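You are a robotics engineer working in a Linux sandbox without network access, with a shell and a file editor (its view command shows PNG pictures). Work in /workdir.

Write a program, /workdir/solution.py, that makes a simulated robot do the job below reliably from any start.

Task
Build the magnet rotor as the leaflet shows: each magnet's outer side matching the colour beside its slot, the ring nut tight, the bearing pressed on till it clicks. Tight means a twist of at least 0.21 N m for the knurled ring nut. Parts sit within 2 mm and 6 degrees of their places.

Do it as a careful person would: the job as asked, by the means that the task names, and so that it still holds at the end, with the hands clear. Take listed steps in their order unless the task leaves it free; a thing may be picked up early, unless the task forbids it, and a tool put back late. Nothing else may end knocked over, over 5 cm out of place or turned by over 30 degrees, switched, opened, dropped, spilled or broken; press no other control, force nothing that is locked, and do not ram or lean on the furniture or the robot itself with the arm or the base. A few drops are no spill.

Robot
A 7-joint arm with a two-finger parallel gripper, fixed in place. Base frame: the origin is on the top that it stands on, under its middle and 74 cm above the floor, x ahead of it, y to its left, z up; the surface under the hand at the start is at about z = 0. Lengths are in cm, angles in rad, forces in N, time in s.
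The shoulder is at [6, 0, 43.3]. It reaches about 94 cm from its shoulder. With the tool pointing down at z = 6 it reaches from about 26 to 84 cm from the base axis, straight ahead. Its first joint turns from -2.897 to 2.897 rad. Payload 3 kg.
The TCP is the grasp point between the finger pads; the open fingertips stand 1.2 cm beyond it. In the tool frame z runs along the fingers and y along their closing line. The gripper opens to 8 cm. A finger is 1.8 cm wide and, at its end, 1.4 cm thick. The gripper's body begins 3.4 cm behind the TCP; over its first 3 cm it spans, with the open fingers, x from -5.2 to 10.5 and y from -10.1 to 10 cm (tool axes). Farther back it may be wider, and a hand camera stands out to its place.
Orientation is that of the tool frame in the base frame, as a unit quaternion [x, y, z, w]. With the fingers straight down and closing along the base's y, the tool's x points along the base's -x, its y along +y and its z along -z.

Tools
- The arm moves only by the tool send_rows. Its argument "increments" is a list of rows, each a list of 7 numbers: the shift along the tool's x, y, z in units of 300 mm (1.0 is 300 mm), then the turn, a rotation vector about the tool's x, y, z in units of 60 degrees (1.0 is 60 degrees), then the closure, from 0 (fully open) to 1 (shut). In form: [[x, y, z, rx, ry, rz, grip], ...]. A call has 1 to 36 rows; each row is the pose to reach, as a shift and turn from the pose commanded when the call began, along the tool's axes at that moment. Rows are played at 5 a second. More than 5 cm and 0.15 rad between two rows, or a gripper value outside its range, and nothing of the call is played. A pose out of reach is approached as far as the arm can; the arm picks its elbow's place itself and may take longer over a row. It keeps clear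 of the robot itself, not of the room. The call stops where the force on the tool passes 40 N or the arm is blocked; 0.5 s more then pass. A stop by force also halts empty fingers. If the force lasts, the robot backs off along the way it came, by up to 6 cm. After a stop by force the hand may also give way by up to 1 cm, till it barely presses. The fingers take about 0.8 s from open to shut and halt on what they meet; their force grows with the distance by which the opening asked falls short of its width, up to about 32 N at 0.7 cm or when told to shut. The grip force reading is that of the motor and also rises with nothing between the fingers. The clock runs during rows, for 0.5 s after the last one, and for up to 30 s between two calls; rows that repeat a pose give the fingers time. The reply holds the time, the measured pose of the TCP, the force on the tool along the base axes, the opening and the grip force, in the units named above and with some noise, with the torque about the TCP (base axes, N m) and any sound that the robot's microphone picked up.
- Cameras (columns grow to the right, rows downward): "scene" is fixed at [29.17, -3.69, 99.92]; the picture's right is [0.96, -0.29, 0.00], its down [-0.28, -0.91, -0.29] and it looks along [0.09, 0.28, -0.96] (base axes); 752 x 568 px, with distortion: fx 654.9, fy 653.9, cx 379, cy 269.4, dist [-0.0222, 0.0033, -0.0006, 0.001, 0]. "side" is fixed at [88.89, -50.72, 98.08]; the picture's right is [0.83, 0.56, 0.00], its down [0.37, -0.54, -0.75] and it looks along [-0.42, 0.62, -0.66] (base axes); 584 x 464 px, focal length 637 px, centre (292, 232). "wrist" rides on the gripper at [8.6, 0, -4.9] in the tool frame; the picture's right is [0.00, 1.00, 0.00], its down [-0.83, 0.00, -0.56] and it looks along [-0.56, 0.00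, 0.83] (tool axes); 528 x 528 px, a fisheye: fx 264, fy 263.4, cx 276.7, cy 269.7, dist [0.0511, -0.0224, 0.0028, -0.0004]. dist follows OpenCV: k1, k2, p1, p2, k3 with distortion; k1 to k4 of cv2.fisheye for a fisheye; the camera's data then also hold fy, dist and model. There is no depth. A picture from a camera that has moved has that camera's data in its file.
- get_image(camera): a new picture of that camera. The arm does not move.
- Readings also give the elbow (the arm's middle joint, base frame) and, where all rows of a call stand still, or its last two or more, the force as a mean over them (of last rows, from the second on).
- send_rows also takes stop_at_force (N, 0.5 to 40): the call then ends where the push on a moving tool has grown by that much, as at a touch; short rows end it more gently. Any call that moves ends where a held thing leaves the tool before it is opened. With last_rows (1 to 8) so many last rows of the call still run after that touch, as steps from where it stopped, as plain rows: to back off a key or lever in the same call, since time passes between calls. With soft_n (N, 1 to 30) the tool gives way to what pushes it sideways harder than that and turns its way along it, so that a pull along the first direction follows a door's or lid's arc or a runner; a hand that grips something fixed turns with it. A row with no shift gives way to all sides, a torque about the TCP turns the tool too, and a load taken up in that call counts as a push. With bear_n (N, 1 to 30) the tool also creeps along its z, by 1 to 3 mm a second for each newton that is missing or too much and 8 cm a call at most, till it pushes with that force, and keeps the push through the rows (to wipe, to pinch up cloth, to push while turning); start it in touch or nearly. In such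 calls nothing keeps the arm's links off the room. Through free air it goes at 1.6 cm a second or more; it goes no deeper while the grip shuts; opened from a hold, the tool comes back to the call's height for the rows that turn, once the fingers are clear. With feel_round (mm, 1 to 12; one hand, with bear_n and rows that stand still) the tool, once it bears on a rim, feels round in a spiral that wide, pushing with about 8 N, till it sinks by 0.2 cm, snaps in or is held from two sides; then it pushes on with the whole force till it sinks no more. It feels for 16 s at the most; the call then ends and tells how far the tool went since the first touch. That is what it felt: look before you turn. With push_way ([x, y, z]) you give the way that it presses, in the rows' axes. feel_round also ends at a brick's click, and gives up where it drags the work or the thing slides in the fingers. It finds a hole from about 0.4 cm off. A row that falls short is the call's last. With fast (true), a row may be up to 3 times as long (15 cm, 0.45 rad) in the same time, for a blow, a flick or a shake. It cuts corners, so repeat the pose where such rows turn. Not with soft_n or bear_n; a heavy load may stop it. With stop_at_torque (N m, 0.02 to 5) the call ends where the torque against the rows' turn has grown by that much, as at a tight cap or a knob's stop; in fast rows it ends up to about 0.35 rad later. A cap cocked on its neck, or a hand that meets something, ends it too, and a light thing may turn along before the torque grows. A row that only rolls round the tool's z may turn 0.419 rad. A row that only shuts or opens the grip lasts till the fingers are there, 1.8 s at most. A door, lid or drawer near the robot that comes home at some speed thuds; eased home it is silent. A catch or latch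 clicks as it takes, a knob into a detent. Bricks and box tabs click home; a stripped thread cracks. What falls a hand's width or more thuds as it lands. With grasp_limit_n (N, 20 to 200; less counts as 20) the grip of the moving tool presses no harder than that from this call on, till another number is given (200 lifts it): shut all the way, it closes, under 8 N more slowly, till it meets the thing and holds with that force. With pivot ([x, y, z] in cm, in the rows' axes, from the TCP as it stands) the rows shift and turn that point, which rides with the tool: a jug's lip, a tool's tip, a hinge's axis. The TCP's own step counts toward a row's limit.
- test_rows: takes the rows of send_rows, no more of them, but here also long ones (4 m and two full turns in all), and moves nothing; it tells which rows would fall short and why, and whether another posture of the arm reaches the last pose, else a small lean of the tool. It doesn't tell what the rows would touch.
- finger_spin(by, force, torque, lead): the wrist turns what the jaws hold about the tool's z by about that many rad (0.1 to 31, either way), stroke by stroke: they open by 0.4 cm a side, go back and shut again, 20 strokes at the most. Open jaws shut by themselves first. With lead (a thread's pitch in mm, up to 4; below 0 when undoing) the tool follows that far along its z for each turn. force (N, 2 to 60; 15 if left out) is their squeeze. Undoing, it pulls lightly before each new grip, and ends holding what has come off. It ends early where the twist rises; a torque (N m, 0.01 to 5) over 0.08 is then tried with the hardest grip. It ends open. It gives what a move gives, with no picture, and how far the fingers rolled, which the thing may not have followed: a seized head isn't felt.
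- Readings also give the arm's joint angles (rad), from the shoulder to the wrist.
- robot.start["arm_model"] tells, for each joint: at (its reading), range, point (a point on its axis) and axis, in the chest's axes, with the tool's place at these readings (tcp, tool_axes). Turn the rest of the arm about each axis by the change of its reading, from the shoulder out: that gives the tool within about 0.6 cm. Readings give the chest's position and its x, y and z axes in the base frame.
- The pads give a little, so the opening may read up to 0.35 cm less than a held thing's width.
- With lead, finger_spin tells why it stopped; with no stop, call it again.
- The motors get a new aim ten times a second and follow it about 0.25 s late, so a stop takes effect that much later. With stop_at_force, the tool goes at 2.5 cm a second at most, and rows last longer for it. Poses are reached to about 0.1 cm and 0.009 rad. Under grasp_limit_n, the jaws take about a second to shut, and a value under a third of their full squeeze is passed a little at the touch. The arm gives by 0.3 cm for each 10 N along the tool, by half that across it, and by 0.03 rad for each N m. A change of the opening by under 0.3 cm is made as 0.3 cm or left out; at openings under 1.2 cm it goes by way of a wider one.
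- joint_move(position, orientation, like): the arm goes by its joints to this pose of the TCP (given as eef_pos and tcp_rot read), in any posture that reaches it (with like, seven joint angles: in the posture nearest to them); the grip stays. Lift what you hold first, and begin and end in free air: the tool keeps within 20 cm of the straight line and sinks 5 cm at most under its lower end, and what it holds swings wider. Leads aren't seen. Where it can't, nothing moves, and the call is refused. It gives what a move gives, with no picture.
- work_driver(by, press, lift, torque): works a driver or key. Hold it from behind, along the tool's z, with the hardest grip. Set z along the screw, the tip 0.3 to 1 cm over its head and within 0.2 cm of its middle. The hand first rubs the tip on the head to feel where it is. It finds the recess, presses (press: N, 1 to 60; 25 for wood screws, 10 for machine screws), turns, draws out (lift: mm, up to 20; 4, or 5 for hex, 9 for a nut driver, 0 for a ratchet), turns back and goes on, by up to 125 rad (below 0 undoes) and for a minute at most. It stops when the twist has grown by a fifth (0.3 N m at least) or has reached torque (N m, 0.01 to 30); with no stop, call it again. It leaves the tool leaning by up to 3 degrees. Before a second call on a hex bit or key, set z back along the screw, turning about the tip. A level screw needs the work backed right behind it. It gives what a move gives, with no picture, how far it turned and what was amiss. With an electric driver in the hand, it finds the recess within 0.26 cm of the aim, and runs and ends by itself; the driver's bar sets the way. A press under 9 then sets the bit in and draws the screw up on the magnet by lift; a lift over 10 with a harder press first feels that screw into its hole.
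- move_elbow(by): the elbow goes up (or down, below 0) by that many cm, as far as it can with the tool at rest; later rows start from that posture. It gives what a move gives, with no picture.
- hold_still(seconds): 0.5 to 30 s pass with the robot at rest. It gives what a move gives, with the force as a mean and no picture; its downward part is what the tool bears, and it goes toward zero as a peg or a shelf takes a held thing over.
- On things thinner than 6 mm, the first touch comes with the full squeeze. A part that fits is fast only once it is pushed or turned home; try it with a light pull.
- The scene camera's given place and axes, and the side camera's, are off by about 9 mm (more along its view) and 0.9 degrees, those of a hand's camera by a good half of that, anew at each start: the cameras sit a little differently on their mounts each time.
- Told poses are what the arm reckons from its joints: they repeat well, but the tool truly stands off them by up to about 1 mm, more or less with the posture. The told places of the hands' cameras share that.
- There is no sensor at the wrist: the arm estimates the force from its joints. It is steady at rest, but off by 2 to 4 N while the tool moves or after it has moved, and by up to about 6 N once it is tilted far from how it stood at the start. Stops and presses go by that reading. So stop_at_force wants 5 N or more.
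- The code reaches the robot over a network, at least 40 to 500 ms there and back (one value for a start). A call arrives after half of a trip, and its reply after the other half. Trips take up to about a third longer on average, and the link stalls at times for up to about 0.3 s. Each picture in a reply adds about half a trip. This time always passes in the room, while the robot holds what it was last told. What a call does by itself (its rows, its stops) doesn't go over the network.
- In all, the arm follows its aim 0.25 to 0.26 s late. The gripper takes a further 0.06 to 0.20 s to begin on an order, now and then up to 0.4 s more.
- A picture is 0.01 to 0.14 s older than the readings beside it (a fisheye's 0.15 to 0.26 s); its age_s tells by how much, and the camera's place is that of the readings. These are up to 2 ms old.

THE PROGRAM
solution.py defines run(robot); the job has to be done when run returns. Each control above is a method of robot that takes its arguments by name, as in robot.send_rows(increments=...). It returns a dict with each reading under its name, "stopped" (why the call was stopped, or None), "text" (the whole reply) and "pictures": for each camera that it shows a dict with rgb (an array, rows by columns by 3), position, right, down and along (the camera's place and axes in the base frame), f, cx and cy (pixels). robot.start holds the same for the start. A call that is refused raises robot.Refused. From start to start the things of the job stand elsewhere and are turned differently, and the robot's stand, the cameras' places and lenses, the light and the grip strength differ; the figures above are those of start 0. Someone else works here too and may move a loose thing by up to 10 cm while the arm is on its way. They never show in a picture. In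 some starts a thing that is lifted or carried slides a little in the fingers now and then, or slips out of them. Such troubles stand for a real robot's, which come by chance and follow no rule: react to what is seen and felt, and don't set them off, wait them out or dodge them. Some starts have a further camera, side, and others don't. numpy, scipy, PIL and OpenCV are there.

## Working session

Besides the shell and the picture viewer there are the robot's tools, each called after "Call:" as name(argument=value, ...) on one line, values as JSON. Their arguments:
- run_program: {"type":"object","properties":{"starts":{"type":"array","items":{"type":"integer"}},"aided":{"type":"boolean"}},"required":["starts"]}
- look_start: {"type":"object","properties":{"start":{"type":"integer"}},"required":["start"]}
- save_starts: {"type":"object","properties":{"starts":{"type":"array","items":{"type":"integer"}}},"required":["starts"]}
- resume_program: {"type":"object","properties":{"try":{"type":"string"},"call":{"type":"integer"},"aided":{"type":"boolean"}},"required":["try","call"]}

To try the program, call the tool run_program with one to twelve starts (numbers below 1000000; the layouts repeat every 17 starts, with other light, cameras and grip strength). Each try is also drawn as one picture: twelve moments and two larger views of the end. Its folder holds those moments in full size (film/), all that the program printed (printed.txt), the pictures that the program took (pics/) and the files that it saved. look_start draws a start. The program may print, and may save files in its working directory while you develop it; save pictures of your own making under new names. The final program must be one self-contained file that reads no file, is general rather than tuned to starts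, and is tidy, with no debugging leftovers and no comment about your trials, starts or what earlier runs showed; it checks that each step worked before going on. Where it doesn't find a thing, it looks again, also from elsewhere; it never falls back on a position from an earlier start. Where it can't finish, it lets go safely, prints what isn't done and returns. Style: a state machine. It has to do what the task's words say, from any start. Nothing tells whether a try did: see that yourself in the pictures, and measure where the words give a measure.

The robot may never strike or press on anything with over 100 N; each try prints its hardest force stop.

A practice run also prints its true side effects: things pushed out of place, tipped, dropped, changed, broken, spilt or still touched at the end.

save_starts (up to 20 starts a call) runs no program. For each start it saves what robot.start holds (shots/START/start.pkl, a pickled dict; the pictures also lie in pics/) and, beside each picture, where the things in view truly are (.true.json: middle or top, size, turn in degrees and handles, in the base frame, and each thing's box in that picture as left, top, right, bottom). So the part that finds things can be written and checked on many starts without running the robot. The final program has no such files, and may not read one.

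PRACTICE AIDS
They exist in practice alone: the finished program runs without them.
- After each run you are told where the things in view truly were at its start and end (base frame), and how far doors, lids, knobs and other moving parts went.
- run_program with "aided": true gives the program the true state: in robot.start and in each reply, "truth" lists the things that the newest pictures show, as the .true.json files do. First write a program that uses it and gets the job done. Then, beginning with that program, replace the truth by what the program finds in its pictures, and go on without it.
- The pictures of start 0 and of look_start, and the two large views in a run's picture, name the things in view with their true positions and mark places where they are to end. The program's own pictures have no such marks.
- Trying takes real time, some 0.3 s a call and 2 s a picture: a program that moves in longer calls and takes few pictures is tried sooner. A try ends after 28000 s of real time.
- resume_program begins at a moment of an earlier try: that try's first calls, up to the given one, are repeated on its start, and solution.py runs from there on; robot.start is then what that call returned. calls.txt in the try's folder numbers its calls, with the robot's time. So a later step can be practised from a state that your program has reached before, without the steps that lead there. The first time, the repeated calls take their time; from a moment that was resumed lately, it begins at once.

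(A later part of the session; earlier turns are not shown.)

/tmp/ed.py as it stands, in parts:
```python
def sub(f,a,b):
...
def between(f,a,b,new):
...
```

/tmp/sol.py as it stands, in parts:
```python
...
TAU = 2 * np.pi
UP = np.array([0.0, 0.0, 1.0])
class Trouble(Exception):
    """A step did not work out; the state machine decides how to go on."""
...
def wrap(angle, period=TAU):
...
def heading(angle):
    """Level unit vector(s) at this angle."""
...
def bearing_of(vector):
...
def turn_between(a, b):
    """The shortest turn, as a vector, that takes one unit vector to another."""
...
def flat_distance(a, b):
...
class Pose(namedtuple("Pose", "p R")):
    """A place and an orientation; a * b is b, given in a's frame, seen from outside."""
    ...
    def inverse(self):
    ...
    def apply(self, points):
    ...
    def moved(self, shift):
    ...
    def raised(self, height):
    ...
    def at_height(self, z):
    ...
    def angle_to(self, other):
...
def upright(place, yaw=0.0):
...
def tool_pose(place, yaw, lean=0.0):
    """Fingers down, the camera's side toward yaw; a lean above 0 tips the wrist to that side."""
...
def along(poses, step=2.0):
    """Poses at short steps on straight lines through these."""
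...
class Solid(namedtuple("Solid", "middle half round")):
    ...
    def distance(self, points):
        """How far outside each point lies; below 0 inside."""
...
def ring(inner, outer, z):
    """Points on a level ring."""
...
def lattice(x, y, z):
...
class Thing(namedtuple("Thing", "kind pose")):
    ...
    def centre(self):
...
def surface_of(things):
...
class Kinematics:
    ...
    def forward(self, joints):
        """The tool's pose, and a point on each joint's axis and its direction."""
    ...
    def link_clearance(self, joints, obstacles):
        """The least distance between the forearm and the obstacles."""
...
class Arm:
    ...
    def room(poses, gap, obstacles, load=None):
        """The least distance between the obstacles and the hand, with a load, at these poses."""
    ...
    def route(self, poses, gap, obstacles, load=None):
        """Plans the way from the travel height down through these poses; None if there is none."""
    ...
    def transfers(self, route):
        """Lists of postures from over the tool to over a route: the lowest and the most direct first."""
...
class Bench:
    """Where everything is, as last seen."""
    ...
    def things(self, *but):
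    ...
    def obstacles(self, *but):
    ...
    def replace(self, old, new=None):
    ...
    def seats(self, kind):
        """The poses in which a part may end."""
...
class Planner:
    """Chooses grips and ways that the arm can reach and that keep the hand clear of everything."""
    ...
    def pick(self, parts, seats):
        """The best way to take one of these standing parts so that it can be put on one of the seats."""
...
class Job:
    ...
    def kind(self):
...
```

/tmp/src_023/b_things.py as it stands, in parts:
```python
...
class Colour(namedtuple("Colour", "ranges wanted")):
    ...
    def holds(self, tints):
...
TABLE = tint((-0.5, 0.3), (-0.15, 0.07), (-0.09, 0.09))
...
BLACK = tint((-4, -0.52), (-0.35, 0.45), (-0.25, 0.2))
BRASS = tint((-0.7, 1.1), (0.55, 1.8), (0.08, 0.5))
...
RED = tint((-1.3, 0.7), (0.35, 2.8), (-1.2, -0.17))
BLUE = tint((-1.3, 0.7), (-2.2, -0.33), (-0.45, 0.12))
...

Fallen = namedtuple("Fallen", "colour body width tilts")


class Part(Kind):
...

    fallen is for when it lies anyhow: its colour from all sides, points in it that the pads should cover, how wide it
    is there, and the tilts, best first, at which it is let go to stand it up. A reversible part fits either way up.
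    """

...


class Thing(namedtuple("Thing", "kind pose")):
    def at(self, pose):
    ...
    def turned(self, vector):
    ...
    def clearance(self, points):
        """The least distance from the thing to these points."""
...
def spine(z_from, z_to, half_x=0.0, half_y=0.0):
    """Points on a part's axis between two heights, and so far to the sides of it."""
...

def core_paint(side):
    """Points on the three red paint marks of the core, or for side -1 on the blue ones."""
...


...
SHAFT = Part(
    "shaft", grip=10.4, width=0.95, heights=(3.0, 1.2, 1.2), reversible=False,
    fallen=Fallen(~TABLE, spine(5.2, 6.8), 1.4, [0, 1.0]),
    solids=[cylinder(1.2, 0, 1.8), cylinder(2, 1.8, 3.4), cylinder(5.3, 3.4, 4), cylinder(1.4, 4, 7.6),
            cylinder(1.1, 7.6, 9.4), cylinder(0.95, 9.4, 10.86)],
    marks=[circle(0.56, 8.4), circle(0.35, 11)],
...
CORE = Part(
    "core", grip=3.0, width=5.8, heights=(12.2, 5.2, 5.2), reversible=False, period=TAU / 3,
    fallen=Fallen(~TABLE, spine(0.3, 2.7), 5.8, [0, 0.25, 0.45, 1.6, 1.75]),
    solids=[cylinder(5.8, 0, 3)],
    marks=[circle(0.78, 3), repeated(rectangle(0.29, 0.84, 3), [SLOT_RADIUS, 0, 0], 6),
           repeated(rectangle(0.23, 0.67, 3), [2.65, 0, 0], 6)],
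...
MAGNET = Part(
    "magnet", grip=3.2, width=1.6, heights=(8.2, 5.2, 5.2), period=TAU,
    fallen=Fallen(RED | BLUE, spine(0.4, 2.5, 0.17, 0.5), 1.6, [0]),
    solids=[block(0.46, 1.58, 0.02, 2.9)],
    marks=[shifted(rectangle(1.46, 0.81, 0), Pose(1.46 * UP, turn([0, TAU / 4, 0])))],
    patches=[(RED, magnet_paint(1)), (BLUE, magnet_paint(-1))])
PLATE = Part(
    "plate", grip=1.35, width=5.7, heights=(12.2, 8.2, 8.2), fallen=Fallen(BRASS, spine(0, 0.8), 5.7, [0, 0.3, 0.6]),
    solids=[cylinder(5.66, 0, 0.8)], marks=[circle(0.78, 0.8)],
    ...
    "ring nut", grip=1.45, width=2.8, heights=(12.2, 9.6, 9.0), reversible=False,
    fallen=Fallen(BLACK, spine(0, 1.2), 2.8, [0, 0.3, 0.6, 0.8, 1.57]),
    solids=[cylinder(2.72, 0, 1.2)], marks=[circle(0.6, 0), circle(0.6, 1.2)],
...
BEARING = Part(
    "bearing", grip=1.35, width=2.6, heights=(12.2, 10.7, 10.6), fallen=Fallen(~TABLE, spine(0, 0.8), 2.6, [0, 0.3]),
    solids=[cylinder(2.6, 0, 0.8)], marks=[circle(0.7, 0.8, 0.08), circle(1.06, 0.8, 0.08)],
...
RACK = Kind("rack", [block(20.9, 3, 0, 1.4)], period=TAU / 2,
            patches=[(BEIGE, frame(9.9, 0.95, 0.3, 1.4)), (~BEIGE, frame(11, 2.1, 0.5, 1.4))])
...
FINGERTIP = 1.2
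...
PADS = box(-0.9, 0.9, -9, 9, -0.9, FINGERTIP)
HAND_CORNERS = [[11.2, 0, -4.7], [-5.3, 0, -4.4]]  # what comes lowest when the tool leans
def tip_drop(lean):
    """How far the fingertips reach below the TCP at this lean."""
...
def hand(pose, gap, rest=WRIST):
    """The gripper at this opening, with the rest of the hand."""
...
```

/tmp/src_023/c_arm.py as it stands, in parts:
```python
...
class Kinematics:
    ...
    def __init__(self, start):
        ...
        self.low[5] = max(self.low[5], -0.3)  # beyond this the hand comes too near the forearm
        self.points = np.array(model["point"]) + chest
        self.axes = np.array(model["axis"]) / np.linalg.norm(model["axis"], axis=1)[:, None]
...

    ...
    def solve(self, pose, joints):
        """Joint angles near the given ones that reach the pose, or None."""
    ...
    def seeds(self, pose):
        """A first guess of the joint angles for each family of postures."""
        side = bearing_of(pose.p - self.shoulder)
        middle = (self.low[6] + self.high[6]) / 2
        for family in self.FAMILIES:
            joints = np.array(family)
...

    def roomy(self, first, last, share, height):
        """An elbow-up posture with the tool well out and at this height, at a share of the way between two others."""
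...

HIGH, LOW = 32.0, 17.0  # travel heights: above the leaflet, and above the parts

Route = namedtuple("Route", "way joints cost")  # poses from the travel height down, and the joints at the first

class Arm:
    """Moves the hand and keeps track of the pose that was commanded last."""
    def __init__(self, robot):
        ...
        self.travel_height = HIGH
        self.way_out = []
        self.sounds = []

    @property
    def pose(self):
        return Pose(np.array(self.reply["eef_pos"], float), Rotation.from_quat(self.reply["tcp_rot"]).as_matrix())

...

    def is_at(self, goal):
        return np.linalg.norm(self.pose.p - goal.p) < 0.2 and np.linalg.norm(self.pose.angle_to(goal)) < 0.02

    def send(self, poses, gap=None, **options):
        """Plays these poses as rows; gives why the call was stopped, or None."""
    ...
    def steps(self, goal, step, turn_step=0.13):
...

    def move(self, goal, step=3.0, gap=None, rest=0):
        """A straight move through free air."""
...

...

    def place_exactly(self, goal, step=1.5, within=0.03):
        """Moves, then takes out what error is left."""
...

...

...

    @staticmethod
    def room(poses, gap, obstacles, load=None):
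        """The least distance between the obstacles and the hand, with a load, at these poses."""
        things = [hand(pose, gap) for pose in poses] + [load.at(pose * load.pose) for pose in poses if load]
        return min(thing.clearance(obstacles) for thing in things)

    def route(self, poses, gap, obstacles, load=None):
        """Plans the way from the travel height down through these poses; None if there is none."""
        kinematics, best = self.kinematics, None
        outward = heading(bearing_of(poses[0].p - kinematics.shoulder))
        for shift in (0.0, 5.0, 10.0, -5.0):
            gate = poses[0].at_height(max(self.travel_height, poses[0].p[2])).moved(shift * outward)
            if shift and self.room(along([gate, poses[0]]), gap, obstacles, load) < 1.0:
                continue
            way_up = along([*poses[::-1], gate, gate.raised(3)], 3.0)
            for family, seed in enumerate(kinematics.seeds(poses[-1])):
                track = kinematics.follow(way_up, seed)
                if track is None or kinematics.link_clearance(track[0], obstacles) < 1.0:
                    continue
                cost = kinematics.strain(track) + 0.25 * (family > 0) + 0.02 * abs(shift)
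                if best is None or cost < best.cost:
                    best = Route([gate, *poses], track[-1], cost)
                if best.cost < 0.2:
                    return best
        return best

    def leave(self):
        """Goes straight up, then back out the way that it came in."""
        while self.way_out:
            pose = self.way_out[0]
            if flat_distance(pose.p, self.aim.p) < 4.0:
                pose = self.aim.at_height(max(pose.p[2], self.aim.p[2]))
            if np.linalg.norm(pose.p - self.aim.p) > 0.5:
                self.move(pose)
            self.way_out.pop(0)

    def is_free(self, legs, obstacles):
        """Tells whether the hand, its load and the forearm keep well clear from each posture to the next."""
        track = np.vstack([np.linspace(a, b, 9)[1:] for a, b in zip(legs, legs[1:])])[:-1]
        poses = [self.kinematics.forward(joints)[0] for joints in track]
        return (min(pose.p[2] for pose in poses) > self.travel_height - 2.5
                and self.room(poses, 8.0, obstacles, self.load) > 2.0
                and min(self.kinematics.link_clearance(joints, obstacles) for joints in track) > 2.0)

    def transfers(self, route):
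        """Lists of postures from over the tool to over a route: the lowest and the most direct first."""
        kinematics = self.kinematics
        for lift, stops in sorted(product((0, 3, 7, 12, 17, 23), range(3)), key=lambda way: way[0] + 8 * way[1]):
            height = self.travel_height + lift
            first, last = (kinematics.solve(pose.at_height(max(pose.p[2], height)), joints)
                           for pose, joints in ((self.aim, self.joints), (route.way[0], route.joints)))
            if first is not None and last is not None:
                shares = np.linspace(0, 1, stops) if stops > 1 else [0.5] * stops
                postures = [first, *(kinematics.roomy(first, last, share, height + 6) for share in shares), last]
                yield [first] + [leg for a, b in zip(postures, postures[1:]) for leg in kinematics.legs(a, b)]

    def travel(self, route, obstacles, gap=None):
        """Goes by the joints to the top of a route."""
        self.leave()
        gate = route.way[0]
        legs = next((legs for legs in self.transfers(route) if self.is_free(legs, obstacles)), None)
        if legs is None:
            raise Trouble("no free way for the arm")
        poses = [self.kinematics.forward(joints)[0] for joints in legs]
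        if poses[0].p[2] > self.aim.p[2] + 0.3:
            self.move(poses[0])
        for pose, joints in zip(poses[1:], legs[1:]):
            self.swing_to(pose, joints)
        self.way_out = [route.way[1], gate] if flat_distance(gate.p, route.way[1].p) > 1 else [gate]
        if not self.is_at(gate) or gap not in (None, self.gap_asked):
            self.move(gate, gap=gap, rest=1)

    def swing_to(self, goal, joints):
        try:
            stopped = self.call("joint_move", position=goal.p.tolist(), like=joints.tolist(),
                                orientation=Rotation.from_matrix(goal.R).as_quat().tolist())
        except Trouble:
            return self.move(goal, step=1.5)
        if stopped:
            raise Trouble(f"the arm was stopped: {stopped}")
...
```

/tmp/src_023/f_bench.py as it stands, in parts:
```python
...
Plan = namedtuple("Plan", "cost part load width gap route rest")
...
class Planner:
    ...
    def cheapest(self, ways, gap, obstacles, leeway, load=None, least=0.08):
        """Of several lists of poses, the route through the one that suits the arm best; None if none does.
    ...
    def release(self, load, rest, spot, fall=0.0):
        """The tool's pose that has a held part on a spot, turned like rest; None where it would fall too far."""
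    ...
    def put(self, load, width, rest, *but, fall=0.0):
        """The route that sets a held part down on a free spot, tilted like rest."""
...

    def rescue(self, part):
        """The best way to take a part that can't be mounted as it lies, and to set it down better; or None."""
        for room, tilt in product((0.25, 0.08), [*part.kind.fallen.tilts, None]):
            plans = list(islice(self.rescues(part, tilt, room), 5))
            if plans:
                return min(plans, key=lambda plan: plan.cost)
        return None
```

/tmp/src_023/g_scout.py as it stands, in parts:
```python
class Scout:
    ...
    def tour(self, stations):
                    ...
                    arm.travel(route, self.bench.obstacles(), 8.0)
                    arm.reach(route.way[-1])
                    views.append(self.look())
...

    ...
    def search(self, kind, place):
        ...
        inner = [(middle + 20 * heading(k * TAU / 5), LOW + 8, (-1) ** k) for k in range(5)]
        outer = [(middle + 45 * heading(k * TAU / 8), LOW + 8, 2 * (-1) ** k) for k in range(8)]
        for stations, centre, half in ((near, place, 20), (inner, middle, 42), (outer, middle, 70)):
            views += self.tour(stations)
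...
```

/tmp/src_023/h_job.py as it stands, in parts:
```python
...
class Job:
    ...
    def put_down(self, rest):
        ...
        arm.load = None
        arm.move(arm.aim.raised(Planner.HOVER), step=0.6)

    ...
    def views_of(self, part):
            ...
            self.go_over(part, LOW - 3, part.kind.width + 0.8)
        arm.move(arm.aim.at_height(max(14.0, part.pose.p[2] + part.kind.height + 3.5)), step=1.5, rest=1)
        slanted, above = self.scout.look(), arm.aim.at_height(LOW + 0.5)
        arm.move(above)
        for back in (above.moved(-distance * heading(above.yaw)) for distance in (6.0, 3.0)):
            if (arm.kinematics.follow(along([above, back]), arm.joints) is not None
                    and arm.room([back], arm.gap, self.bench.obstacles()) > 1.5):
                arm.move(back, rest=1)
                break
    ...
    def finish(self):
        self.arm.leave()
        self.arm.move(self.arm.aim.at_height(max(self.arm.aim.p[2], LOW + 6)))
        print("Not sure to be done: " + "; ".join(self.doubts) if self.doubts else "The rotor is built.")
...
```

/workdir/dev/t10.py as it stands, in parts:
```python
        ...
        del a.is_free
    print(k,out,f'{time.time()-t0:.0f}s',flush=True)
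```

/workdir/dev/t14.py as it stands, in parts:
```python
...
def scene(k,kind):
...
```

```bash
cd /workdir && cat dev/vis.py | head -50; cat > dev/t23.py <<'E'
exec(open('/workdir/dev/fake.py').read())
D=pickle.load(open('runs/025_start111/shots.pkl','rb'))
st={'arm_model':D['model'],'chest position':D['chest'],'eef_pos':[41.81,33.89,17.19],'tcp_rot':[0.886,0.463,-0.001,0.0],'joint angles':[2.166,1.401,-1.391,2.288,1.559,1.325,2.072],'finger_gap':1.79}
class R: start=st
a=Arm(R); a.travel_height=LOW; b=Bench(); p=Planner(a,b); K=a.kinematics
print(K.low,K.high)
S=load('025_start111')[-1]
for t in S['things']:
    if t.kind is SHAFT: b.rotor.append(t)
    elif isinstance(t.kind,Part): b.loose.append(t)
    else: b.fixed[t.kind]=t
pl=p.pick([t for t in b.loose if t.kind is CORE],b.seats(CORE)); o=b.obstacles()
print(pl.route.way[0].p,pl.route.joints)
print('here',a.room([a.aim],8,o),K.link_clearance(a.joints,o),[(t.kind.name,round(K.link_clearance(a.joints,surface_of([t])),1)) for t in b.things()][:6])
for legs in a.transfers(pl.route):
    track=np.vstack([np.linspace(x,y,9)[1:] for x,y in zip(legs,legs[1:])])[:-1]; P=[K.forward(j)[0] for j in track]
    print(len(legs),round(min(q.p[2] for q in P),1),round(a.room(P,8,o),1),round(min(K.link_clearance(j,o) for j in track),1),legs[0])
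E
python dev/t23.py
```

```text
import sys,pickle,json,glob,time
def build(*names):
    exec(''.join(open(f'/workdir/src/{n}').read() for n in names),globals())
def nominal_tool(pic):
    cam=View(pic).told
    Rn=np.array([[0,1,0],[-0.8268,0,-0.5625],[-0.5625,0,0.8268]]).T
    return cam*Pose(np.array([8.6,0,-4.9]),Rotation.from_matrix(Rn).as_matrix()).inverse()
def draw(view,things,half=70,sc=3,gain=1.4,others=(),centre=None):
    c=view.project(things[0].pose.apply([0,0,things[0].kind.height/2]) if centre is None else centre)
    x0,y0=c-half; n=int(2*half*sc)
    g=np.arange(n)/sc; X,Y=np.meshgrid(g+x0,g+y0)
    im=np.clip(cv2.remap(view.image,X.astype(np.float32),Y.astype(np.float32),cv2.INTER_CUBIC)*gain,0,255).astype(np.uint8)
    for t in things:
        o=Outline(view,t,[u for u in [*things,*others] if u is not t])
        if not len(o.edges): continue
        o.snap(t.pose,1.5); ag=o.agreement(t.pose)
        for p,a in zip(o.drawn(t.pose),ag):
            cv2.circle(im,tuple(((p-[x0,y0])*sc*16).astype(int)),12,(0,255,0) if a>0.3 else (255,0,255),-1,cv2.LINE_AA,4)
    return im
def sheet(ims,cols=4,size=390,out='/workdir/pics/a.png'):
    ims=[cv2.resize(i,(size,size),interpolation=cv2.INTER_AREA) if size else i for i in ims]
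    while len(ims)%cols: ims.append(ims[0]*0)
    cv2.imwrite(out,np.vstack([np.hstack(ims[i:i+cols]) for i in range(0,len(ims),cols)])[:,:,::-1])
def shots(run):
    D=pickle.load(open(glob.glob(f'/workdir/runs/{run}/shots.pkl')[0],'rb'))
    for s in D['shots']:
        s['view']=View(s['pic'],hand(Pose(*s['tool']),s['gap'],[]))
    D['by']=lambda tag:[s['view'] for s in D['shots'] if s['tag'].startswith(tag)]
    return D
def wire(view,things,sc=1.0,gain=1.5):
    im=np.clip(cv2.resize(view.image,None,fx=sc,fy=sc,interpolation=cv2.INTER_CUBIC)*gain,0,255).astype(np.uint8)
    for t in things:
        o=Outline(view,t)
        for p in o.drawn(t.pose)[::2]: cv2.circle(im,tuple((((p+.5)*sc-.5)*16).astype(int)),8,(0,255,0),-1,cv2.LINE_AA,4)
    return im
def true_things(D):
    o={}
    mags=sorted([t for t in D['truth'] if 'magnet' in t['name']],key=lambda t:np.hypot(*t['centre'][:2]))
    c=np.array(mags[0]['centre']); P=upright([c[0],c[1],0],bearing_of(np.array(mags[-1]['centre'])-c))
    o={'fixture':Thing(FIXTURE,P*upright([-15,3,0])),'rack':Thing(RACK,P*upright([8,0,0])),'stand':Thing(STAND,P*upright([-30,12,0]))}
    K={'shaft':SHAFT,'core':CORE,'plate':PLATE,'nut':NUT,'bearing':BEARING}
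    for i,t in enumerate(mags): o[f'magnet{i}']=Thing(MAGNET,upright([*t['centre'][:2],0.4],np.radians(t['yaw'])))
    for t in D['truth']:
        n=t['name'].split()[-1]; p=upright([*t['centre'][:2],t['foot_top_z'][0]],np.radians(t['yaw']))
        if n=='leaflet': o[n]=Thing(LEAFLET,p*upright([0,-9.65,0])*LEAFLET_LEAN)
        if n in K: o[n]=Thing(K[n],p)
    return o
def calib(D,views,F):
    S=[]
    for v in views:
[-2.82 -1.69 -2.82  0.14 -2.82 -0.3  -3.61] [2.82 1.69 2.82 3.   2.82 3.08 2.04]Traceback (most recent call last):
  File "/workdir/dev/t23.py", line 7, in <module>
    S=load('025_start111')[-1]
      ~~~~^^^^^^^^^^^^^^^^
  File "<string>", line 66, in load
KeyError: 'wall'
```

```bash
cd /workdir && sed -n 50,80p dev/vis.py; sed -i "s/(PLATFORM.kind,/(WALL,PLATFORM.kind,/; s/PLATFORM.kind\]/PLATFORM.kind,WALL]/" dev/vis.py; python dev/t23.py
```

```text
    for v in views:
        v.camera=v.told
        c=candidates(FIXTURE,[v],F.pose.p,3)
        if c:
            t,q=fit(c[0][1].at(upright(c[0][1].pose.p,F.pose.yaw)),[v],freedom(0.25,0.25,yaw=0.03))
            if q>0.3: S.append((v,t))
    m,f,q=fit_mount(F,S)
    for s in D['shots']: s['view'].camera=s['view'].told*m
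    return m,f,q,len(S)
VISION=('a_head.py','b_shapes.py','b_things.py','d_view.py','e_find.py')
ALL=('a_head.py','b_shapes.py','b_things.py','c_arm.py','d_view.py','e_find.py','f_bench.py','g_scout.py','h_job.py')
def load(run):
    D=pickle.load(open((glob.glob(f'/workdir/runs/{run}/shots.pkl') or glob.glob(f'/workdir/runs/{run}*/shots.pkl'))[0],'rb')); K={k.name:k for k in (*ORDER,FIXTURE,RACK,STAND,LEAFLET,PLATFORM.kind)}
    m=D['shots'][-1]['mount']
    for s in D['shots']:
        s['view']=View(s['pic'],hand(Pose(*s['tool']),s['gap'],[]),m and Pose(*m)); s['tool']=Pose(*s['tool'])
        s['things']=[Thing(K[n],Pose(*p)) for n,p in s['things']]; s['held']=[Thing(K[n],Pose(*p)) for n,p in s['held']]
    return D['shots']
def crop(view,centre,half=50,sc=4,gain=1.5):
    x0,y0=view.project(np.array(centre,float))-half; g=np.arange(int(2*half*sc))/sc; X,Y=np.meshgrid(g+x0,g+y0)
    return np.clip(cv2.remap(view.image,X.astype(np.float32),Y.astype(np.float32),cv2.INTER_CUBIC)*gain,0,255).astype(np.uint8)
[-2.82 -1.69 -2.82  0.14 -2.82 -0.3  -3.61] [2.82 1.69 2.82 3.   2.82 3.08 2.04]Traceback (most recent call last):
  File "/workdir/dev/t23.py", line 7, in <module>
    S=load('025_start111')[-1]
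      ~~~~^^^^^^^^^^^^^^^^
  File "<string>", line 66, in load
KeyError: 'wall'
```

```bash
cd /workdir && sed -i "s/LEAFLET,PLATFORM.kind)/LEAFLET,WALL,PLATFORM.kind)/" dev/vis.py; python dev/t23.py
```

```text
[-2.82 -1.69 -2.82  0.14 -2.82 -0.3  -3.61] [2.82 1.69 2.82 3.   2.82 3.08 2.04]
[36.99 22.04 17.  ] [0.62 0.04 0.   2.79 0.   0.32 0.08]
here 4.354037685486498 29.999424053346324 [('platform', 10.0), ('leaflet', 30.0), ('fixture', 10.0), ('rack', 10.0), ('wall', 30.6), ('stand', 10.0)]
```

```bash
cd /workdir && cat > /tmp/e1.py <<'E'
exec(open('/tmp/ed.py').read())
f='c_arm.py'
sub(f,'''HIGH, LOW = 32.0, 17.0  # travel heights: above the leaflet, and above the parts
''','''HIGH, LOW = 32.0, 17.0  # travel heights: above the leaflet, and above the parts
ROUGHLY, ANYHOW = 10, np.inf  # slack for poses that are only passed, and for those that the arm may fall short of
''')
sub(f,'''        self.way_out = []
        self.sounds = []
''','''        self.way_out = []
        self.entry = self.joints  # the planned posture at the top of the last route
        self.dead_ends = []  # the entries of routes on which the arm fell short
        self.cramped = False
        self.sounds = []
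''')
sub(f,'''    def is_at(self, goal):
        return np.linalg.norm(self.pose.p - goal.p) < 0.2 and np.linalg.norm(self.pose.angle_to(goal)) < 0.02
''','''    def is_at(self, goal, slack=1):
        return max(np.linalg.norm(self.pose.p - goal.p), 10 * np.linalg.norm(self.pose.angle_to(goal))) < 0.2 * slack
''')
between(f,'    def move(self, goal','    def place_exactly','''    def move(self, goal, step=3.0, gap=None, rest=0, slack=1):
        """A straight move through free air; where the arm can't get there, slack times the usual error will do."""
        for _ in range(4):
            stopped = self.send((self.steps(goal, step) + [goal] * rest)[:36], gap)
            if stopped:
                raise Trouble(f"the arm was stopped: {stopped}")
            if self.is_at(goal):
                return
        if not self.is_at(goal, slack):
            self.cramped = True
            self.dead_ends.append(self.entry)
            raise Trouble("the arm can't reach its aim")

    def reach(self, goal, slack=ROUGHLY):
        """Comes to rest at a pose, unless the tool is there."""
        if not self.is_at(goal):
            self.move(goal, rest=1, slack=slack)

''')
sub(f,'''+ 0.02 * abs(shift)
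''','''+ 0.02 * abs(shift)
                cost += 0.5 * sum(np.abs(track[-1] - entry).max() < 0.2 for entry in self.dead_ends)
''')
between(f,'    def leave(self)','    def is_free','''    def leave(self):
        """Goes straight up, then back out the way that it came in, without turning."""
        while self.way_out:
            place = self.way_out[0].p
            if place[2] > self.aim.p[2] + 0.5:
                far = flat_distance(place, self.aim.p) > 4.0
                self.move(Pose(place, self.aim.R) if far else self.aim.at_height(place[2]), slack=ANYHOW)
            self.way_out.pop(0)

    def loosen(self, obstacles):
        """Gives a cramped arm more play: up, toward a middling reach, and the last joint toward its middle."""
        kinematics, here = self.kinematics, self.aim
        reach = here.p - kinematics.shoulder
        outward = np.clip(50 - np.hypot(*reach[:2]), -6, 6) * heading(bearing_of(reach))
        twist = np.clip(kinematics.middle[6] - self.joints[6], -0.6, 0.6) * kinematics.forward(self.joints)[2][6]
        above = here.at_height(max(here.p[2], self.travel_height + 4))
        for goal in (above.moved(outward).turned(twist), above.moved(outward), above.turned(twist), above):
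            if self.room(along([here, goal])[1:], self.gap, obstacles, self.load) > 1.0:
                return self.move(goal, slack=ANYHOW)

''')
between(f,'    def transfers(self','    def swing_to','''    def transfers(self, route):
        """Lists of postures from over the tool to over a route: the lowest and the most direct first."""
        kinematics = self.kinematics
        ways = product((0, 3, 7, 12, 17, 23), (1, 2) if self.cramped else (0, 1, 2))
        for lift, stops in sorted(ways, key=lambda way: way[0] + 8 * way[1]):
            height, first = self.travel_height + lift, self.joints
            if self.aim.p[2] < height - 1.0:
                first = kinematics.solve(self.aim.at_height(height), first)
            last = kinematics.solve(route.way[0].at_height(max(route.way[0].p[2], height)), route.joints)
            if first is not None and last is not None:
                shares = np.linspace(0, 1, stops) if stops > 1 else [0.5] * stops
                postures = [first, *(kinematics.roomy(first, last, share, height + 6) for share in shares), last]
                yield [first] + [leg for a, b in zip(postures, postures[1:]) for leg in kinematics.legs(a, b)]

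    def travel(self, route, obstacles, gap=None):
        """Goes by the joints to the top of a route."""
        self.leave()
        if self.cramped:
            self.loosen(obstacles)
        gate, self.entry = route.way[0], route.joints
        legs = next((legs for legs in self.transfers(route) if self.is_free(legs, obstacles)), None)
        self.cramped = legs is None
        if self.cramped:
            self.dead_ends.append(self.entry)
            raise Trouble("no free way for the arm")
        poses = [self.kinematics.forward(joints)[0] for joints in legs]
        if poses[0].p[2] > self.aim.p[2] + 1.0:
            self.move(poses[0], slack=ROUGHLY)
        for pose, joints in zip(poses[1:], legs[1:]):
            self.swing_to(pose, joints)
        self.way_out = [route.way[1], gate] if flat_distance(gate.p, route.way[1].p) > 1 else [gate]
        if not self.is_at(gate) or gap not in (None, self.gap_asked):
            self.move(gate, gap=gap, rest=1, slack=ROUGHLY)

''')
sub(f,'return self.move(goal, step=1.5)','return self.move(goal, step=1.5, slack=ROUGHLY)')
sub(f,'''        self.points = np.array(model["point"])''','''        self.middle = (self.low + self.high) / 2
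        self.points = np.array(model["point"])''')
sub(f,'''        side = bearing_of(pose.p - self.shoulder)
        middle = (self.low[6] + self.high[6]) / 2
''','''        side, middle = bearing_of(pose.p - self.shoulder), self.middle[6]
''')

f='g_scout.py'
sub(f,'arm.reach(route.way[-1])','arm.reach(route.way[-1], ANYHOW)')
sub(f,'''        outer = [(middle + 45 * heading(k * TAU / 8), LOW + 8, 2 * (-1) ** k) for k in range(8)]
''','''        shoulder = self.arm.kinematics.shoulder * [1, 1, 0]
        outer = [(shoulder + reach * heading(bearing_of(middle - shoulder) + side), LOW + 8, swivel)
                 for side in (-1.0, -0.35, 0.35, 1.0) for reach, swivel in ((38, 2), (66, -2))]
''')
f='h_job.py'
sub(f,'''        arm.move(arm.aim.raised(Planner.HOVER), step=0.6)''','''        arm.move(arm.aim.raised(Planner.HOVER), step=0.6, slack=ANYHOW)''')
sub(f,'''        arm.move(above)
''','''        arm.move(above, slack=ANYHOW)
''')
sub(f,'''                arm.move(back, rest=1)''','''                arm.move(back, rest=1, slack=ANYHOW)''')
sub(f,'''step=1.5, rest=1)
        slanted''','''step=1.5, rest=1, slack=ROUGHLY)
        slanted''')
sub(f,'self.arm.move(self.arm.aim.at_height(max(self.arm.aim.p[2], LOW + 6)))','self.arm.move(self.arm.aim.at_height(max(self.arm.aim.p[2], LOW + 6)), slack=ANYHOW)')

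f='b_things.py'
sub(f,'''Fallen = namedtuple("Fallen", "colour body width tilts")
''','''# A way to hold a part: the number of its own axis that the fingers close along, or None for across a round part; its
# width there; and points in it that the pads should cover.
Hold = namedtuple("Hold", "axis width body")
Fallen = namedtuple("Fallen", "colour holds tilts")
''')
sub(f,'''    fallen is for when it lies anyhow: its colour from all sides, points in it that the pads should cover, how wide it
    is there, and the tilts, best first, at which it is let go to stand it up. A reversible part fits either way up.
''','''    fallen is for when it lies anyhow: its colour from all sides, the ways to hold it, and the tilts, best first, at
    which it is let go to stand it up. A reversible part fits either way up.
''')
sub(f,'''def core_paint(side):''','''def wheel_holds(width, thickness):
    """The ways to hold a wheel: across it, or by its faces."""
    return [Hold(None, width, spine(0, thickness)), Hold(2, thickness, ring(0.75, width / 2, thickness / 2)[::2])]


def core_paint(side):''')
sub(f,'Fallen(~TABLE, spine(5.2, 6.8), 1.4, [0, 1.0])','Fallen(~TABLE, [Hold(None, 1.4, spine(5.2, 6.8)), Hold(2, 0.6, ring(2.0, 2.5, 3.7)[::2])], [0, 1.0])')
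sub(f,'Fallen(~TABLE, spine(0.3, 2.7), 5.8, [0,','Fallen(~TABLE, wheel_holds(5.8, 3.0), [0,')
sub(f,'''fallen=Fallen(RED | BLUE, spine(0.4, 2.5, 0.17, 0.5), 1.6, [0]),''','''fallen=Fallen(RED | BLUE, [Hold(*way, spine(0.4, 2.5, 0.17, 0.5)) for way in enumerate((0.5, 1.6, 3.0))], [0]),''')
sub(f,''' fallen=Fallen(BRASS, spine(0, 0.8), 5.7, [0, 0.3, 0.6]),''','''
    fallen=Fallen(BRASS, wheel_holds(5.7, 0.8), [0, 0.3, 0.6]),''')
sub(f,'Fallen(BLACK, spine(0, 1.2), 2.8, [','Fallen(BLACK, wheel_holds(2.8, 1.2), [')
sub(f,''' fallen=Fallen(~TABLE, spine(0, 0.8), 2.6, [0, 0.3]),''','''
    fallen=Fallen(~TABLE, wheel_holds(2.6, 0.8), [0, 0.3]),''')

f='f_bench.py'
between(f,'    @staticmethod\n    def holds(part)','    def rescue(self','''    @staticmethod
    def closings(part, skews):
        """The level lines to close along on a part that lies anyhow, with the hold and the part as the pads set it."""
        for hold in part.kind.fallen.holds:
            if hold.axis is not None:
                lines = product([part.pose.R[:, hold.axis]], skews)
            elif abs(part.axis[2]) > 0.99:
                lines = product(heading(np.arange(6) * TAU / 12), [0])
            else:
                lines = product([heading(bearing_of(part.axis) + TAU / 4)], skews)
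            middle = part.pose.apply(hold.body.mean(axis=0))
            for (axis, skew), side in product(lines, (-1, 1)):
                level = heading(bearing_of(axis) + skew)
                if abs(axis[2]) < 0.6:
                    yield side * level, hold, part.at(part.pose.turned(turn_between(axis, level), middle))

    def bite(self, part, closing, lean, rest):
        """The tool's pose at this lean that best has a part between its pads, and how well, from 0 to 1."""
        across, (_, width, body), gripped = closing
        body, yaw = gripped.pose.apply(body), bearing_of(across) - TAU / 4
        lowest = tool_pose(body.mean(axis=0), yaw, lean).at_height(gripped.lowest + tip_drop(lean))
        places = upright(lowest.p, yaw).apply(lattice(np.arange(-1.5, 1.6, 0.25), 0, np.arange(0.1, 4.8, 0.2)))
        places = places[places[:, 2] + (HAND_CORNERS @ lowest.R[2]).min() > 0.3]
        depths = -PADS.distance(((body - places[:, None]) @ lowest.R).reshape(-1, 3))
        covers = np.clip(depths / 0.3, 0, 1).reshape(-1, len(body)).mean(axis=1)
        others, surface = [thing for thing in self.bench.things() if thing.kind is not part.kind], surface_of([part])
        fingers, ledge = hand(lowest, min(8.0, width + 2.4), []), RACK.height * UP * (part.kind is MAGNET)
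        for k in np.argsort(-covers)[:np.count_nonzero(covers > 0.015)]:
            grip = Pose(places[k], lowest.R)
            tips = grip.apply(lattice([-0.9, 0.9], np.outer([-1, 1], width / 2 + np.array([0, 0.7, 1.4])), FINGERTIP))
            if (fingers.at(grip).clearance(surface) > 0.1
                    and self.release(gripped.at(grip.inverse() * gripped.pose), rest, ledge)
                    and min(thing.clearance(tips) for thing in others) > 0.08):
                return grip, covers[k]
        return None, 0.0

    def rightings(self, part, tilt):
        """Grips from which a part can be turned to this tilt, or kept as it lies for None; each with a cost."""
        for closing in self.closings(part, (0, 0.4, -0.4) if tilt is None else (0,)):
            across, hold, gripped = closing
            axis, setting = gripped.axis, np.linalg.norm(part.pose.angle_to(gripped.pose))
            slant = np.arctan2(np.cross(UP, axis) @ across, axis[2])
            if tilt is None:
                angles = [0.0]
            elif abs(axis @ across) < 0.5 and abs(slant) > tilt + 0.1:
                ends = (0, np.pi) if part.kind.reversible else (0,)
                angles = {round(wrap(end + side * tilt - slant), 3) for end in ends for side in (-1, 1)}
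            else:
                continue
            for angle in angles:
                low, high = np.subtract(self.LEAN_RANGE, [min(angle, 0), max(angle, 0)])
                rest = gripped.turned(angle * across)
                for lean in np.linspace(low, high, 11) if low < high else []:
                    grip, cover = self.bite(part, closing, lean, rest)
                    if grip:
                        cost = 0.5 * (lean ** 2 + (lean + angle) ** 2) - 0.3 * np.log(cover) + setting
                        cost += self.whim * self.chance.random()
                        yield cost, grip, gripped.at(grip.inverse() * gripped.pose), hold.width, rest

    def rescues(self, part, options, room):
        """The plans for those of the rightings that the arm can make, and that leave the hand this much room."""
        obstacles = self.bench.obstacles()
        for cost, grip, load, width, rest in options:
            for gap in np.minimum(8.0, width + np.array([1.4, 0.7, 2.4])):
                route = self.cheapest([[grip.raised(self.HOVER), grip]], gap, obstacles, 1.0, least=room)
                if route:
                    onward = self.put(load, width, rest, part)
                    if onward:
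                        yield Plan(cost + route.cost + 0.5 * onward.cost, part, load, width, gap, route, rest)
                    break

''')
between(f,'    def rescue(self',None,'''    def rescue(self, part):
        """The best way to take a part that can't be mounted as it lies, and to set it down better; or None."""
        for room, tilt in product((0.25, 0.08), [*part.kind.fallen.tilts, None]):
            options = sorted(self.rightings(part, tilt), key=lambda option: option[0])
            plans = list(islice(self.rescues(part, options, room), 5))
            if plans:
                return min(plans, key=lambda plan: plan.cost)
        return None
''')
E
python /tmp/e1.py && dev/mk.sh dev && awk 'length>120{print FILENAME": "FNR}' src/*.py; python dev/t23.py; grep -l "rescue" dev/t*.py; cat dev/t20.py | head -40
```

```text
2062 solution.py
[-2.82 -1.69 -2.82  0.14 -2.82 -0.3  -3.61] [2.82 1.69 2.82 3.   2.82 3.08 2.04]
[36.99 22.04 17.  ] [0.62 0.04 0.   2.79 0.   0.32 0.08]
here 4.354037685486498 29.999424053346324 [('platform', 10.0), ('leaflet', 30.0), ('fixture', 10.0), ('rack', 10.0), ('wall', 30.6), ('stand', 10.0)]
3 16.1 6.1 33.7 [ 2.17  1.4  -1.39  2.29  1.56  1.32  2.07]
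4 17.6 6.4 32.1 [ 2.17  1.4  -1.39  2.29  1.56  1.32  2.07]
5 17.6 6.3 32.2 [ 2.17  1.4  -1.39  2.29  1.56  1.32  2.07]
dev/t14.py
dev/t19.py
exec(open('/workdir/dev/vis.py').read()); build(*ALL); np.set_printoptions(precision=2,suppress=True,linewidth=220)
for k in range(1000,1060):
    st=pickle.load(open(f'/workdir/shots/{k}/start.pkl','rb')); a=Pose(np.array(st['eef_pos']),Rotation.from_quat(st['tcp_rot']).as_matrix())
    ref=pickle.load(open(f'/workdir/shots/{k%17}/start.pkl','rb'))
    T={}
    for f in glob.glob(f'/workdir/shots/{k%17}/pics/*.true.json'):
        j=json.load(open(f)); j=j if isinstance(j,list) else j['things']
        for t in j: T[(t['name'],tuple(np.round(t['centre'][:2])))]=t
    F=true_things(dict(truth=list(T.values())))['fixture']
    out=[]
    for n,p in st['pictures'].items():
        c=candidates(FIXTURE,[View(p,hand(a,8.,[]) if n=='wrist' else None)],np.array([45.,0,0]),70,[PLATFORM],1)
        out+=[(round(s,2),n[:2],round(flat_distance(t.pose.p,F.pose.p),1)) for s,t in c]
    print(k,sorted(out)[::-1],flush=True)
```

```bash
cd /workdir && cat dev/t19.py; cat dev/t14.py | head -40
```

```text
exec(open('/workdir/dev/t14.py').read().split("if __name__")[0])
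ln=lambda q:np.arcsin(np.clip(-q.R[2,0],-1,1))
def show(k,name,p,t):
    t0=time.time(); pl=p.rescue(t); dt=time.time()-t0
    if not pl: print(name,k,'NONE',t.centre,f'{dt:.1f}s'); return
    g=pl.route.way[-1]; rt=p.put(pl.load,pl.width,pl.rest,t); e=rt.way[-1]
    print(name,k,f'r {np.linalg.norm(t.centre):.0f} cost {pl.cost:.2f} gap {pl.gap:.1f} lean {ln(g):.2f}->{ln(e):.2f} z {g.p[2]:.2f}->{e.p[2]:.2f} load {pl.load.centre} tilt {np.arccos(pl.rest.pose.R[2,2].clip(-1,1)):.2f} rc {pl.route.cost:.1f} {rt.cost:.1f} {dt:.1f}s',flush=True)
    return pl.load.at(e*pl.load.pose)
for k in map(int,sys.argv[1:]):
    a,b,p,part=scene(k,NUT)
    t=Thing(NUT,b.seats(NUT)[0]).reversed(); b.loose.append(t); u=show(k,'off',p,t); b.replace(t)
    if u: b.loose.append(u); show(k,' edge',p,u)
exec(open('/workdir/dev/fake.py').read())
def scene(k,kind):
    r,a,b,p=setup(k); n=max(i for i,o in enumerate(ORDER) if o is kind)
    for o in ORDER[:n]:
        if o is MAGNET and len(b.rotor)==2: b.slots=list(range(6))
        c=[t for t in b.loose if t.kind is o]
        if c: b.replace(c[0])
        b.rotor.append(Thing(o,b.seats(o)[0]))
        if o is MAGNET: b.slots.pop(0)
    part=next((t for t in b.loose if t.kind is kind),None)
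    if part: b.replace(part)
    F=b.fixed[FIXTURE].pose.p; g=grid(F,30,2.5).reshape(-1,3); ob=b.obstacles()
    b.bare=[s for s in g if np.linalg.norm(ob[:,:2]-s[:2],axis=1).min()>4.5]
    return a,b,p,part
def lying(kind,how,place,yaw,floor=0):
    t=Thing(kind,upright([0,0,0])).turned(how).turned(yaw*UP)
    return t.at(t.pose.moved(np.r_[place[:2],floor]-[*t.centre[:2],t.lowest]))
CASES={'flat':(MAGNET,[0,TAU/4,0]),'flatrack':(MAGNET,[0,TAU/4,0]),'edge':(MAGNET,[TAU/4,0,0]),'core':(CORE,[np.pi,0,0]),'corerim':(CORE,[TAU/4,0,0]),'shaft':(SHAFT,[1.87,0,0]),'shaft59':(SHAFT,[1.03,0,0]),'nut':(NUT,[TAU/4,0,0]),'plate':(PLATE,[0.25,0,0])}
if __name__=='__main__':
  rng=np.random.default_rng(1)
  for name in sys.argv[1].split(','):
    kind,how=CASES[name]
    for k in map(int,sys.argv[2:]):
        a,b,p,part=scene(k,kind)
        if part is None: continue
        while True:
            R=b.fixed[RACK].pose
            t=lying(kind,how,R.apply([rng.uniform(-8,8),rng.uniform(-.5,.5),0]),rng.uniform(0,TAU),1.4) if name=='flatrack' else lying(kind,how,part.pose.p+rng.uniform(-7,7,3),rng.uniform(0,TAU))
            if name=='flatrack' or t.clearance(b.obstacles())>0.2: break
        b.loose.append(t); t0=time.time(); pl=p.rescue(t); dt=time.time()-t0
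        if not pl: print(name,k,'NONE',t.centre,f'{dt:.1f}s'); continue
        g=pl.route.way[-1]; rt=p.put(pl.load,pl.width,pl.rest,t); e=rt.way[-1]; ln=lambda q:np.arcsin(np.clip(-q.R[2,0],-1,1))
        print(name,k,f'r {np.linalg.norm(t.centre):.0f} cost {pl.cost:.2f} w {pl.width} gap {pl.gap:.1f} lean {ln(g):.2f}->{ln(e):.2f} z {g.p[2]:.2f}->{e.p[2]:.2f} tilt {np.arccos(pl.rest.pose.R[2,2].clip(-1,1)):.2f} floor {pl.load.at(e*pl.load.pose).lowest:.1f} rc {pl.route.cost:.1f} {rt.cost:.1f} {dt:.1f}s',flush=True)
```

```bash
cd /workdir && cat > dev/t24.py <<'E'
exec(open('/workdir/dev/t14.py').read().split("if __name__")[0])
ln=lambda q:np.arcsin(np.clip(-q.R[2,0],-1,1))
name,near,seed,n=sys.argv[1],sys.argv[2],int(sys.argv[3]),int(sys.argv[4]); rng=np.random.default_rng(seed); kind,how=CASES[name]
for i in range(n):
    k=int(rng.integers(17))
    try: a,b,p,part=scene(k,kind)
    except Exception as e: continue
    if part is None or LEAFLET not in b.fixed: continue
    F=b.fixed[FIXTURE].pose.p; ob=b.obstacles(); L=b.fixed[LEAFLET].pose
    while True:
        place=L.apply([rng.uniform(-20,20),0,0])-rng.uniform(0,6)*heading(L.yaw+TAU/4) if near=='leaf' else F+rng.uniform(-25,25,3)
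        t=lying(kind,how,place,rng.uniform(0,TAU)); c=t.clearance(ob)
        if 0.03<c<(0.6 if near!='any' else 99) and 24<flat_distance(t.centre,[6,0])<75 and L.inverse().apply(t.centre)[2]>0: break
    out=f'{name} {k} at {t.centre[:2]} r {flat_distance(t.centre,[6,0]):.0f}:'; t0=time.time()
    for step in range(4):
        b.loose.append(t); p.whim=0.15*step; pl=p.rescue(t)
        if not pl: out+=' NONE'; break
        g=pl.route.way[-1]; e=p.put(pl.load,pl.width,pl.rest,t).way[-1]; u=pl.load.at(e*pl.load.pose); b.replace(t)
        tilt=np.arccos(u.axis[2].clip(-1,1)); out+=f' [w{pl.width} g{pl.gap:.1f} lean {ln(g):.1f}>{ln(e):.1f} z{g.p[2]:.1f} set {np.linalg.norm(t.pose.angle_to((g*pl.load.pose))):.1f} tilt {tilt:.1f}]'
        if min(tilt,np.pi-tilt if kind.reversible else 9)<(0.85 if kind is not SHAFT else 0.2): out+=' UP'; break
        if kind is SHAFT: t=lying(kind,[1.03 if tilt<1.3 else 1.87,0,0],u.centre,bearing_of(u.axis)+TAU/4)
        elif kind is CORE: t=lying(kind,[TAU/4 if tilt<2.4 else np.pi,0,0],u.centre,bearing_of(u.axis)+TAU/4)
        else: t=u
    print(out,f'{time.time()-t0:.0f}s',flush=True)
E
(timeout 550 python dev/t24.py shaft leaf 1 24 > /tmp/o1.txt 2>&1 &); timeout 550 python dev/t24.py shaft close 2 24 > /tmp/o2.txt 2>&1; sleep 5; cat /tmp/o1.txt /tmp/o2.txt
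```

```text
shaft 8 at [52.48 12.2 ] r 48: [w0.6 g3.0 lean -0.2>-0.2 z4.4 set 0.3 tilt 1.6] [w1.4 g3.8 lean -0.2>0.6 z1.9 set 0.0 tilt 1.0] [w1.4 g2.8 lean 0.2>-0.8 z3.7 set 0.0 tilt 0.0] UP 12s
shaft 8 at [53.99  6.88] r 48: [w1.4 g2.8 lean -0.0>-0.0 z1.9 set 0.0 tilt 1.9] [w1.4 g3.8 lean -0.2>0.6 z1.9 set 0.0 tilt 1.0] [w1.4 g2.8 lean 0.2>-0.8 z3.7 set 0.0 tilt 0.0] UP 7s
shaft 8 at [ 70.69 -16.55] r 67: [w1.4 g2.8 lean 0.3>-0.5 z1.9 set 0.0 tilt 1.0] [w1.4 g2.8 lean 0.1>-1.0 z3.7 set 0.0 tilt 0.0] UP 4s
shaft 8 at [63.1  -0.16] r 57: [w0.6 g3.0 lean -0.4>-0.4 z4.1 set 0.5 tilt 1.6] [w1.4 g2.8 lean -0.3>0.5 z2.7 set 0.0 tilt 1.0] [w1.4 g2.8 lean -0.3>0.8 z3.7 set 0.0 tilt 0.0] UP 8s
shaft 8 at [ 70.44 -11.45] r 65: [w1.4 g3.8 lean 0.2>0.2 z2.2 set 0.4 tilt 1.9] [w1.4 g3.8 lean -0.2>0.6 z1.9 set 0.0 tilt 1.0] [w1.4 g2.8 lean 0.1>-1.0 z3.7 set 0.0 tilt 0.0] UP 14s
shaft 15 at [38.42 60.07] r 68: [w0.6 g3.0 lean -0.2>-0.2 z4.4 set 0.3 tilt 1.6] [w1.4 g2.8 lean -0.3>0.5 z2.7 set 0.0 tilt 1.0] [w1.4 g2.8 lean 0.2>-0.8 z3.7 set 0.0 tilt 0.0] UP 11s
shaft 0 at [44.36 46.19] r 60: [w0.6 g3.0 lean 0.4>0.4 z4.5 set 0.5 tilt 1.6] [w1.4 g2.8 lean 0.3>-0.5 z1.9 set 0.0 tilt 1.0] [w1.4 g2.8 lean 0.2>-0.8 z3.7 set 0.0 tilt 0.0] UP 14s
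shaft 4 at [27.75 40.04] r 46: [w0.6 g3.0 lean -0.4>-0.4 z4.1 set 0.5 tilt 1.6] [w1.4 g3.8 lean -0.2>0.6 z1.9 set 0.0 tilt 1.0] [w1.4 g2.8 lean 0.2>-0.8 z3.7 set 0.0 tilt 0.0] UP 10s
shaft 13 at [38.28 49.91] r 59: [w1.4 g2.8 lean 0.3>-0.5 z1.9 set 0.0 tilt 1.0] [w1.4 g2.8 lean 0.1>-1.0 z3.7 set 0.0 tilt 0.0] UP 5s
shaft 4 at [36.63 38.88] r 49: [w1.4 g2.1 lean 0.3>-0.5 z2.7 set 0.0 tilt 1.0] [w1.4 g2.8 lean 0.1>-1.0 z3.7 set 0.0 tilt 0.0] UP 3s
shaft 4 at [17.23 40.15] r 42: [w1.4 g2.8 lean 0.3>-0.5 z1.9 set 0.0 tilt 1.0] [w1.4 g2.8 lean 0.1>-1.0 z3.7 set 0.0 tilt 0.0] UP 5s
shaft 8 at [ 63.73 -15.68] r 60: [w1.4 g2.8 lean -0.4>0.4 z2.0 set 0.0 tilt 1.0] [w1.4 g2.8 lean 0.1>-1.0 z3.7 set 0.0 tilt 0.0] UP 6s
shaft 0 at [33.26 34.98] r 44: [w1.4 g3.8 lean 0.2>-0.6 z1.9 set 0.0 tilt 1.0] [w1.4 g2.8 lean -0.0>-1.1 z3.7 set 0.0 tilt 0.0] UP 6s
shaft 11 at [40.41 24.89] r 42: [w1.4 g2.8 lean 0.3>-0.5 z2.7 set 0.0 tilt 1.0] [w1.4 g2.8 lean 0.1>-1.0 z3.7 set 0.0 tilt 0.0] UP 6s
shaft 1 at [ 43.09 -38.06] r 53: [w1.4 g2.8 lean -0.0>-0.0 z2.1 set 0.0 tilt 1.9] [w1.4 g3.8 lean -0.2>0.6 z1.9 set 0.0 tilt 1.0] [w1.4 g2.8 lean 0.1>-0.9 z3.6 set 0.0 tilt 0.0] UP 8s
shaft 8 at [57.83  5.08] r 52: [w1.4 g2.8 lean 0.5>-0.3 z2.4 set 0.0 tilt 1.0] [w1.4 g2.8 lean 0.1>-1.0 z3.7 set 0.0 tilt 0.0] UP 3s
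shaft 4 at [49.61 35.05] r 56: [w0.6 g3.0 lean -0.4>-0.4 z4.1 set 0.5 tilt 1.6] [w1.4 g2.8 lean -0.3>0.5 z2.7 set 0.0 tilt 1.0] [w1.4 g2.8 lean -0.3>0.8 z3.7 set 0.0 tilt 0.0] UP 10s
shaft 15 at [31.89 38.03] r 46: [w1.4 g2.8 lean -0.5>0.3 z2.4 set 0.0 tilt 1.0] [w1.4 g2.8 lean 0.2>-0.8 z3.7 set 0.0 tilt 0.0] UP 4s
```

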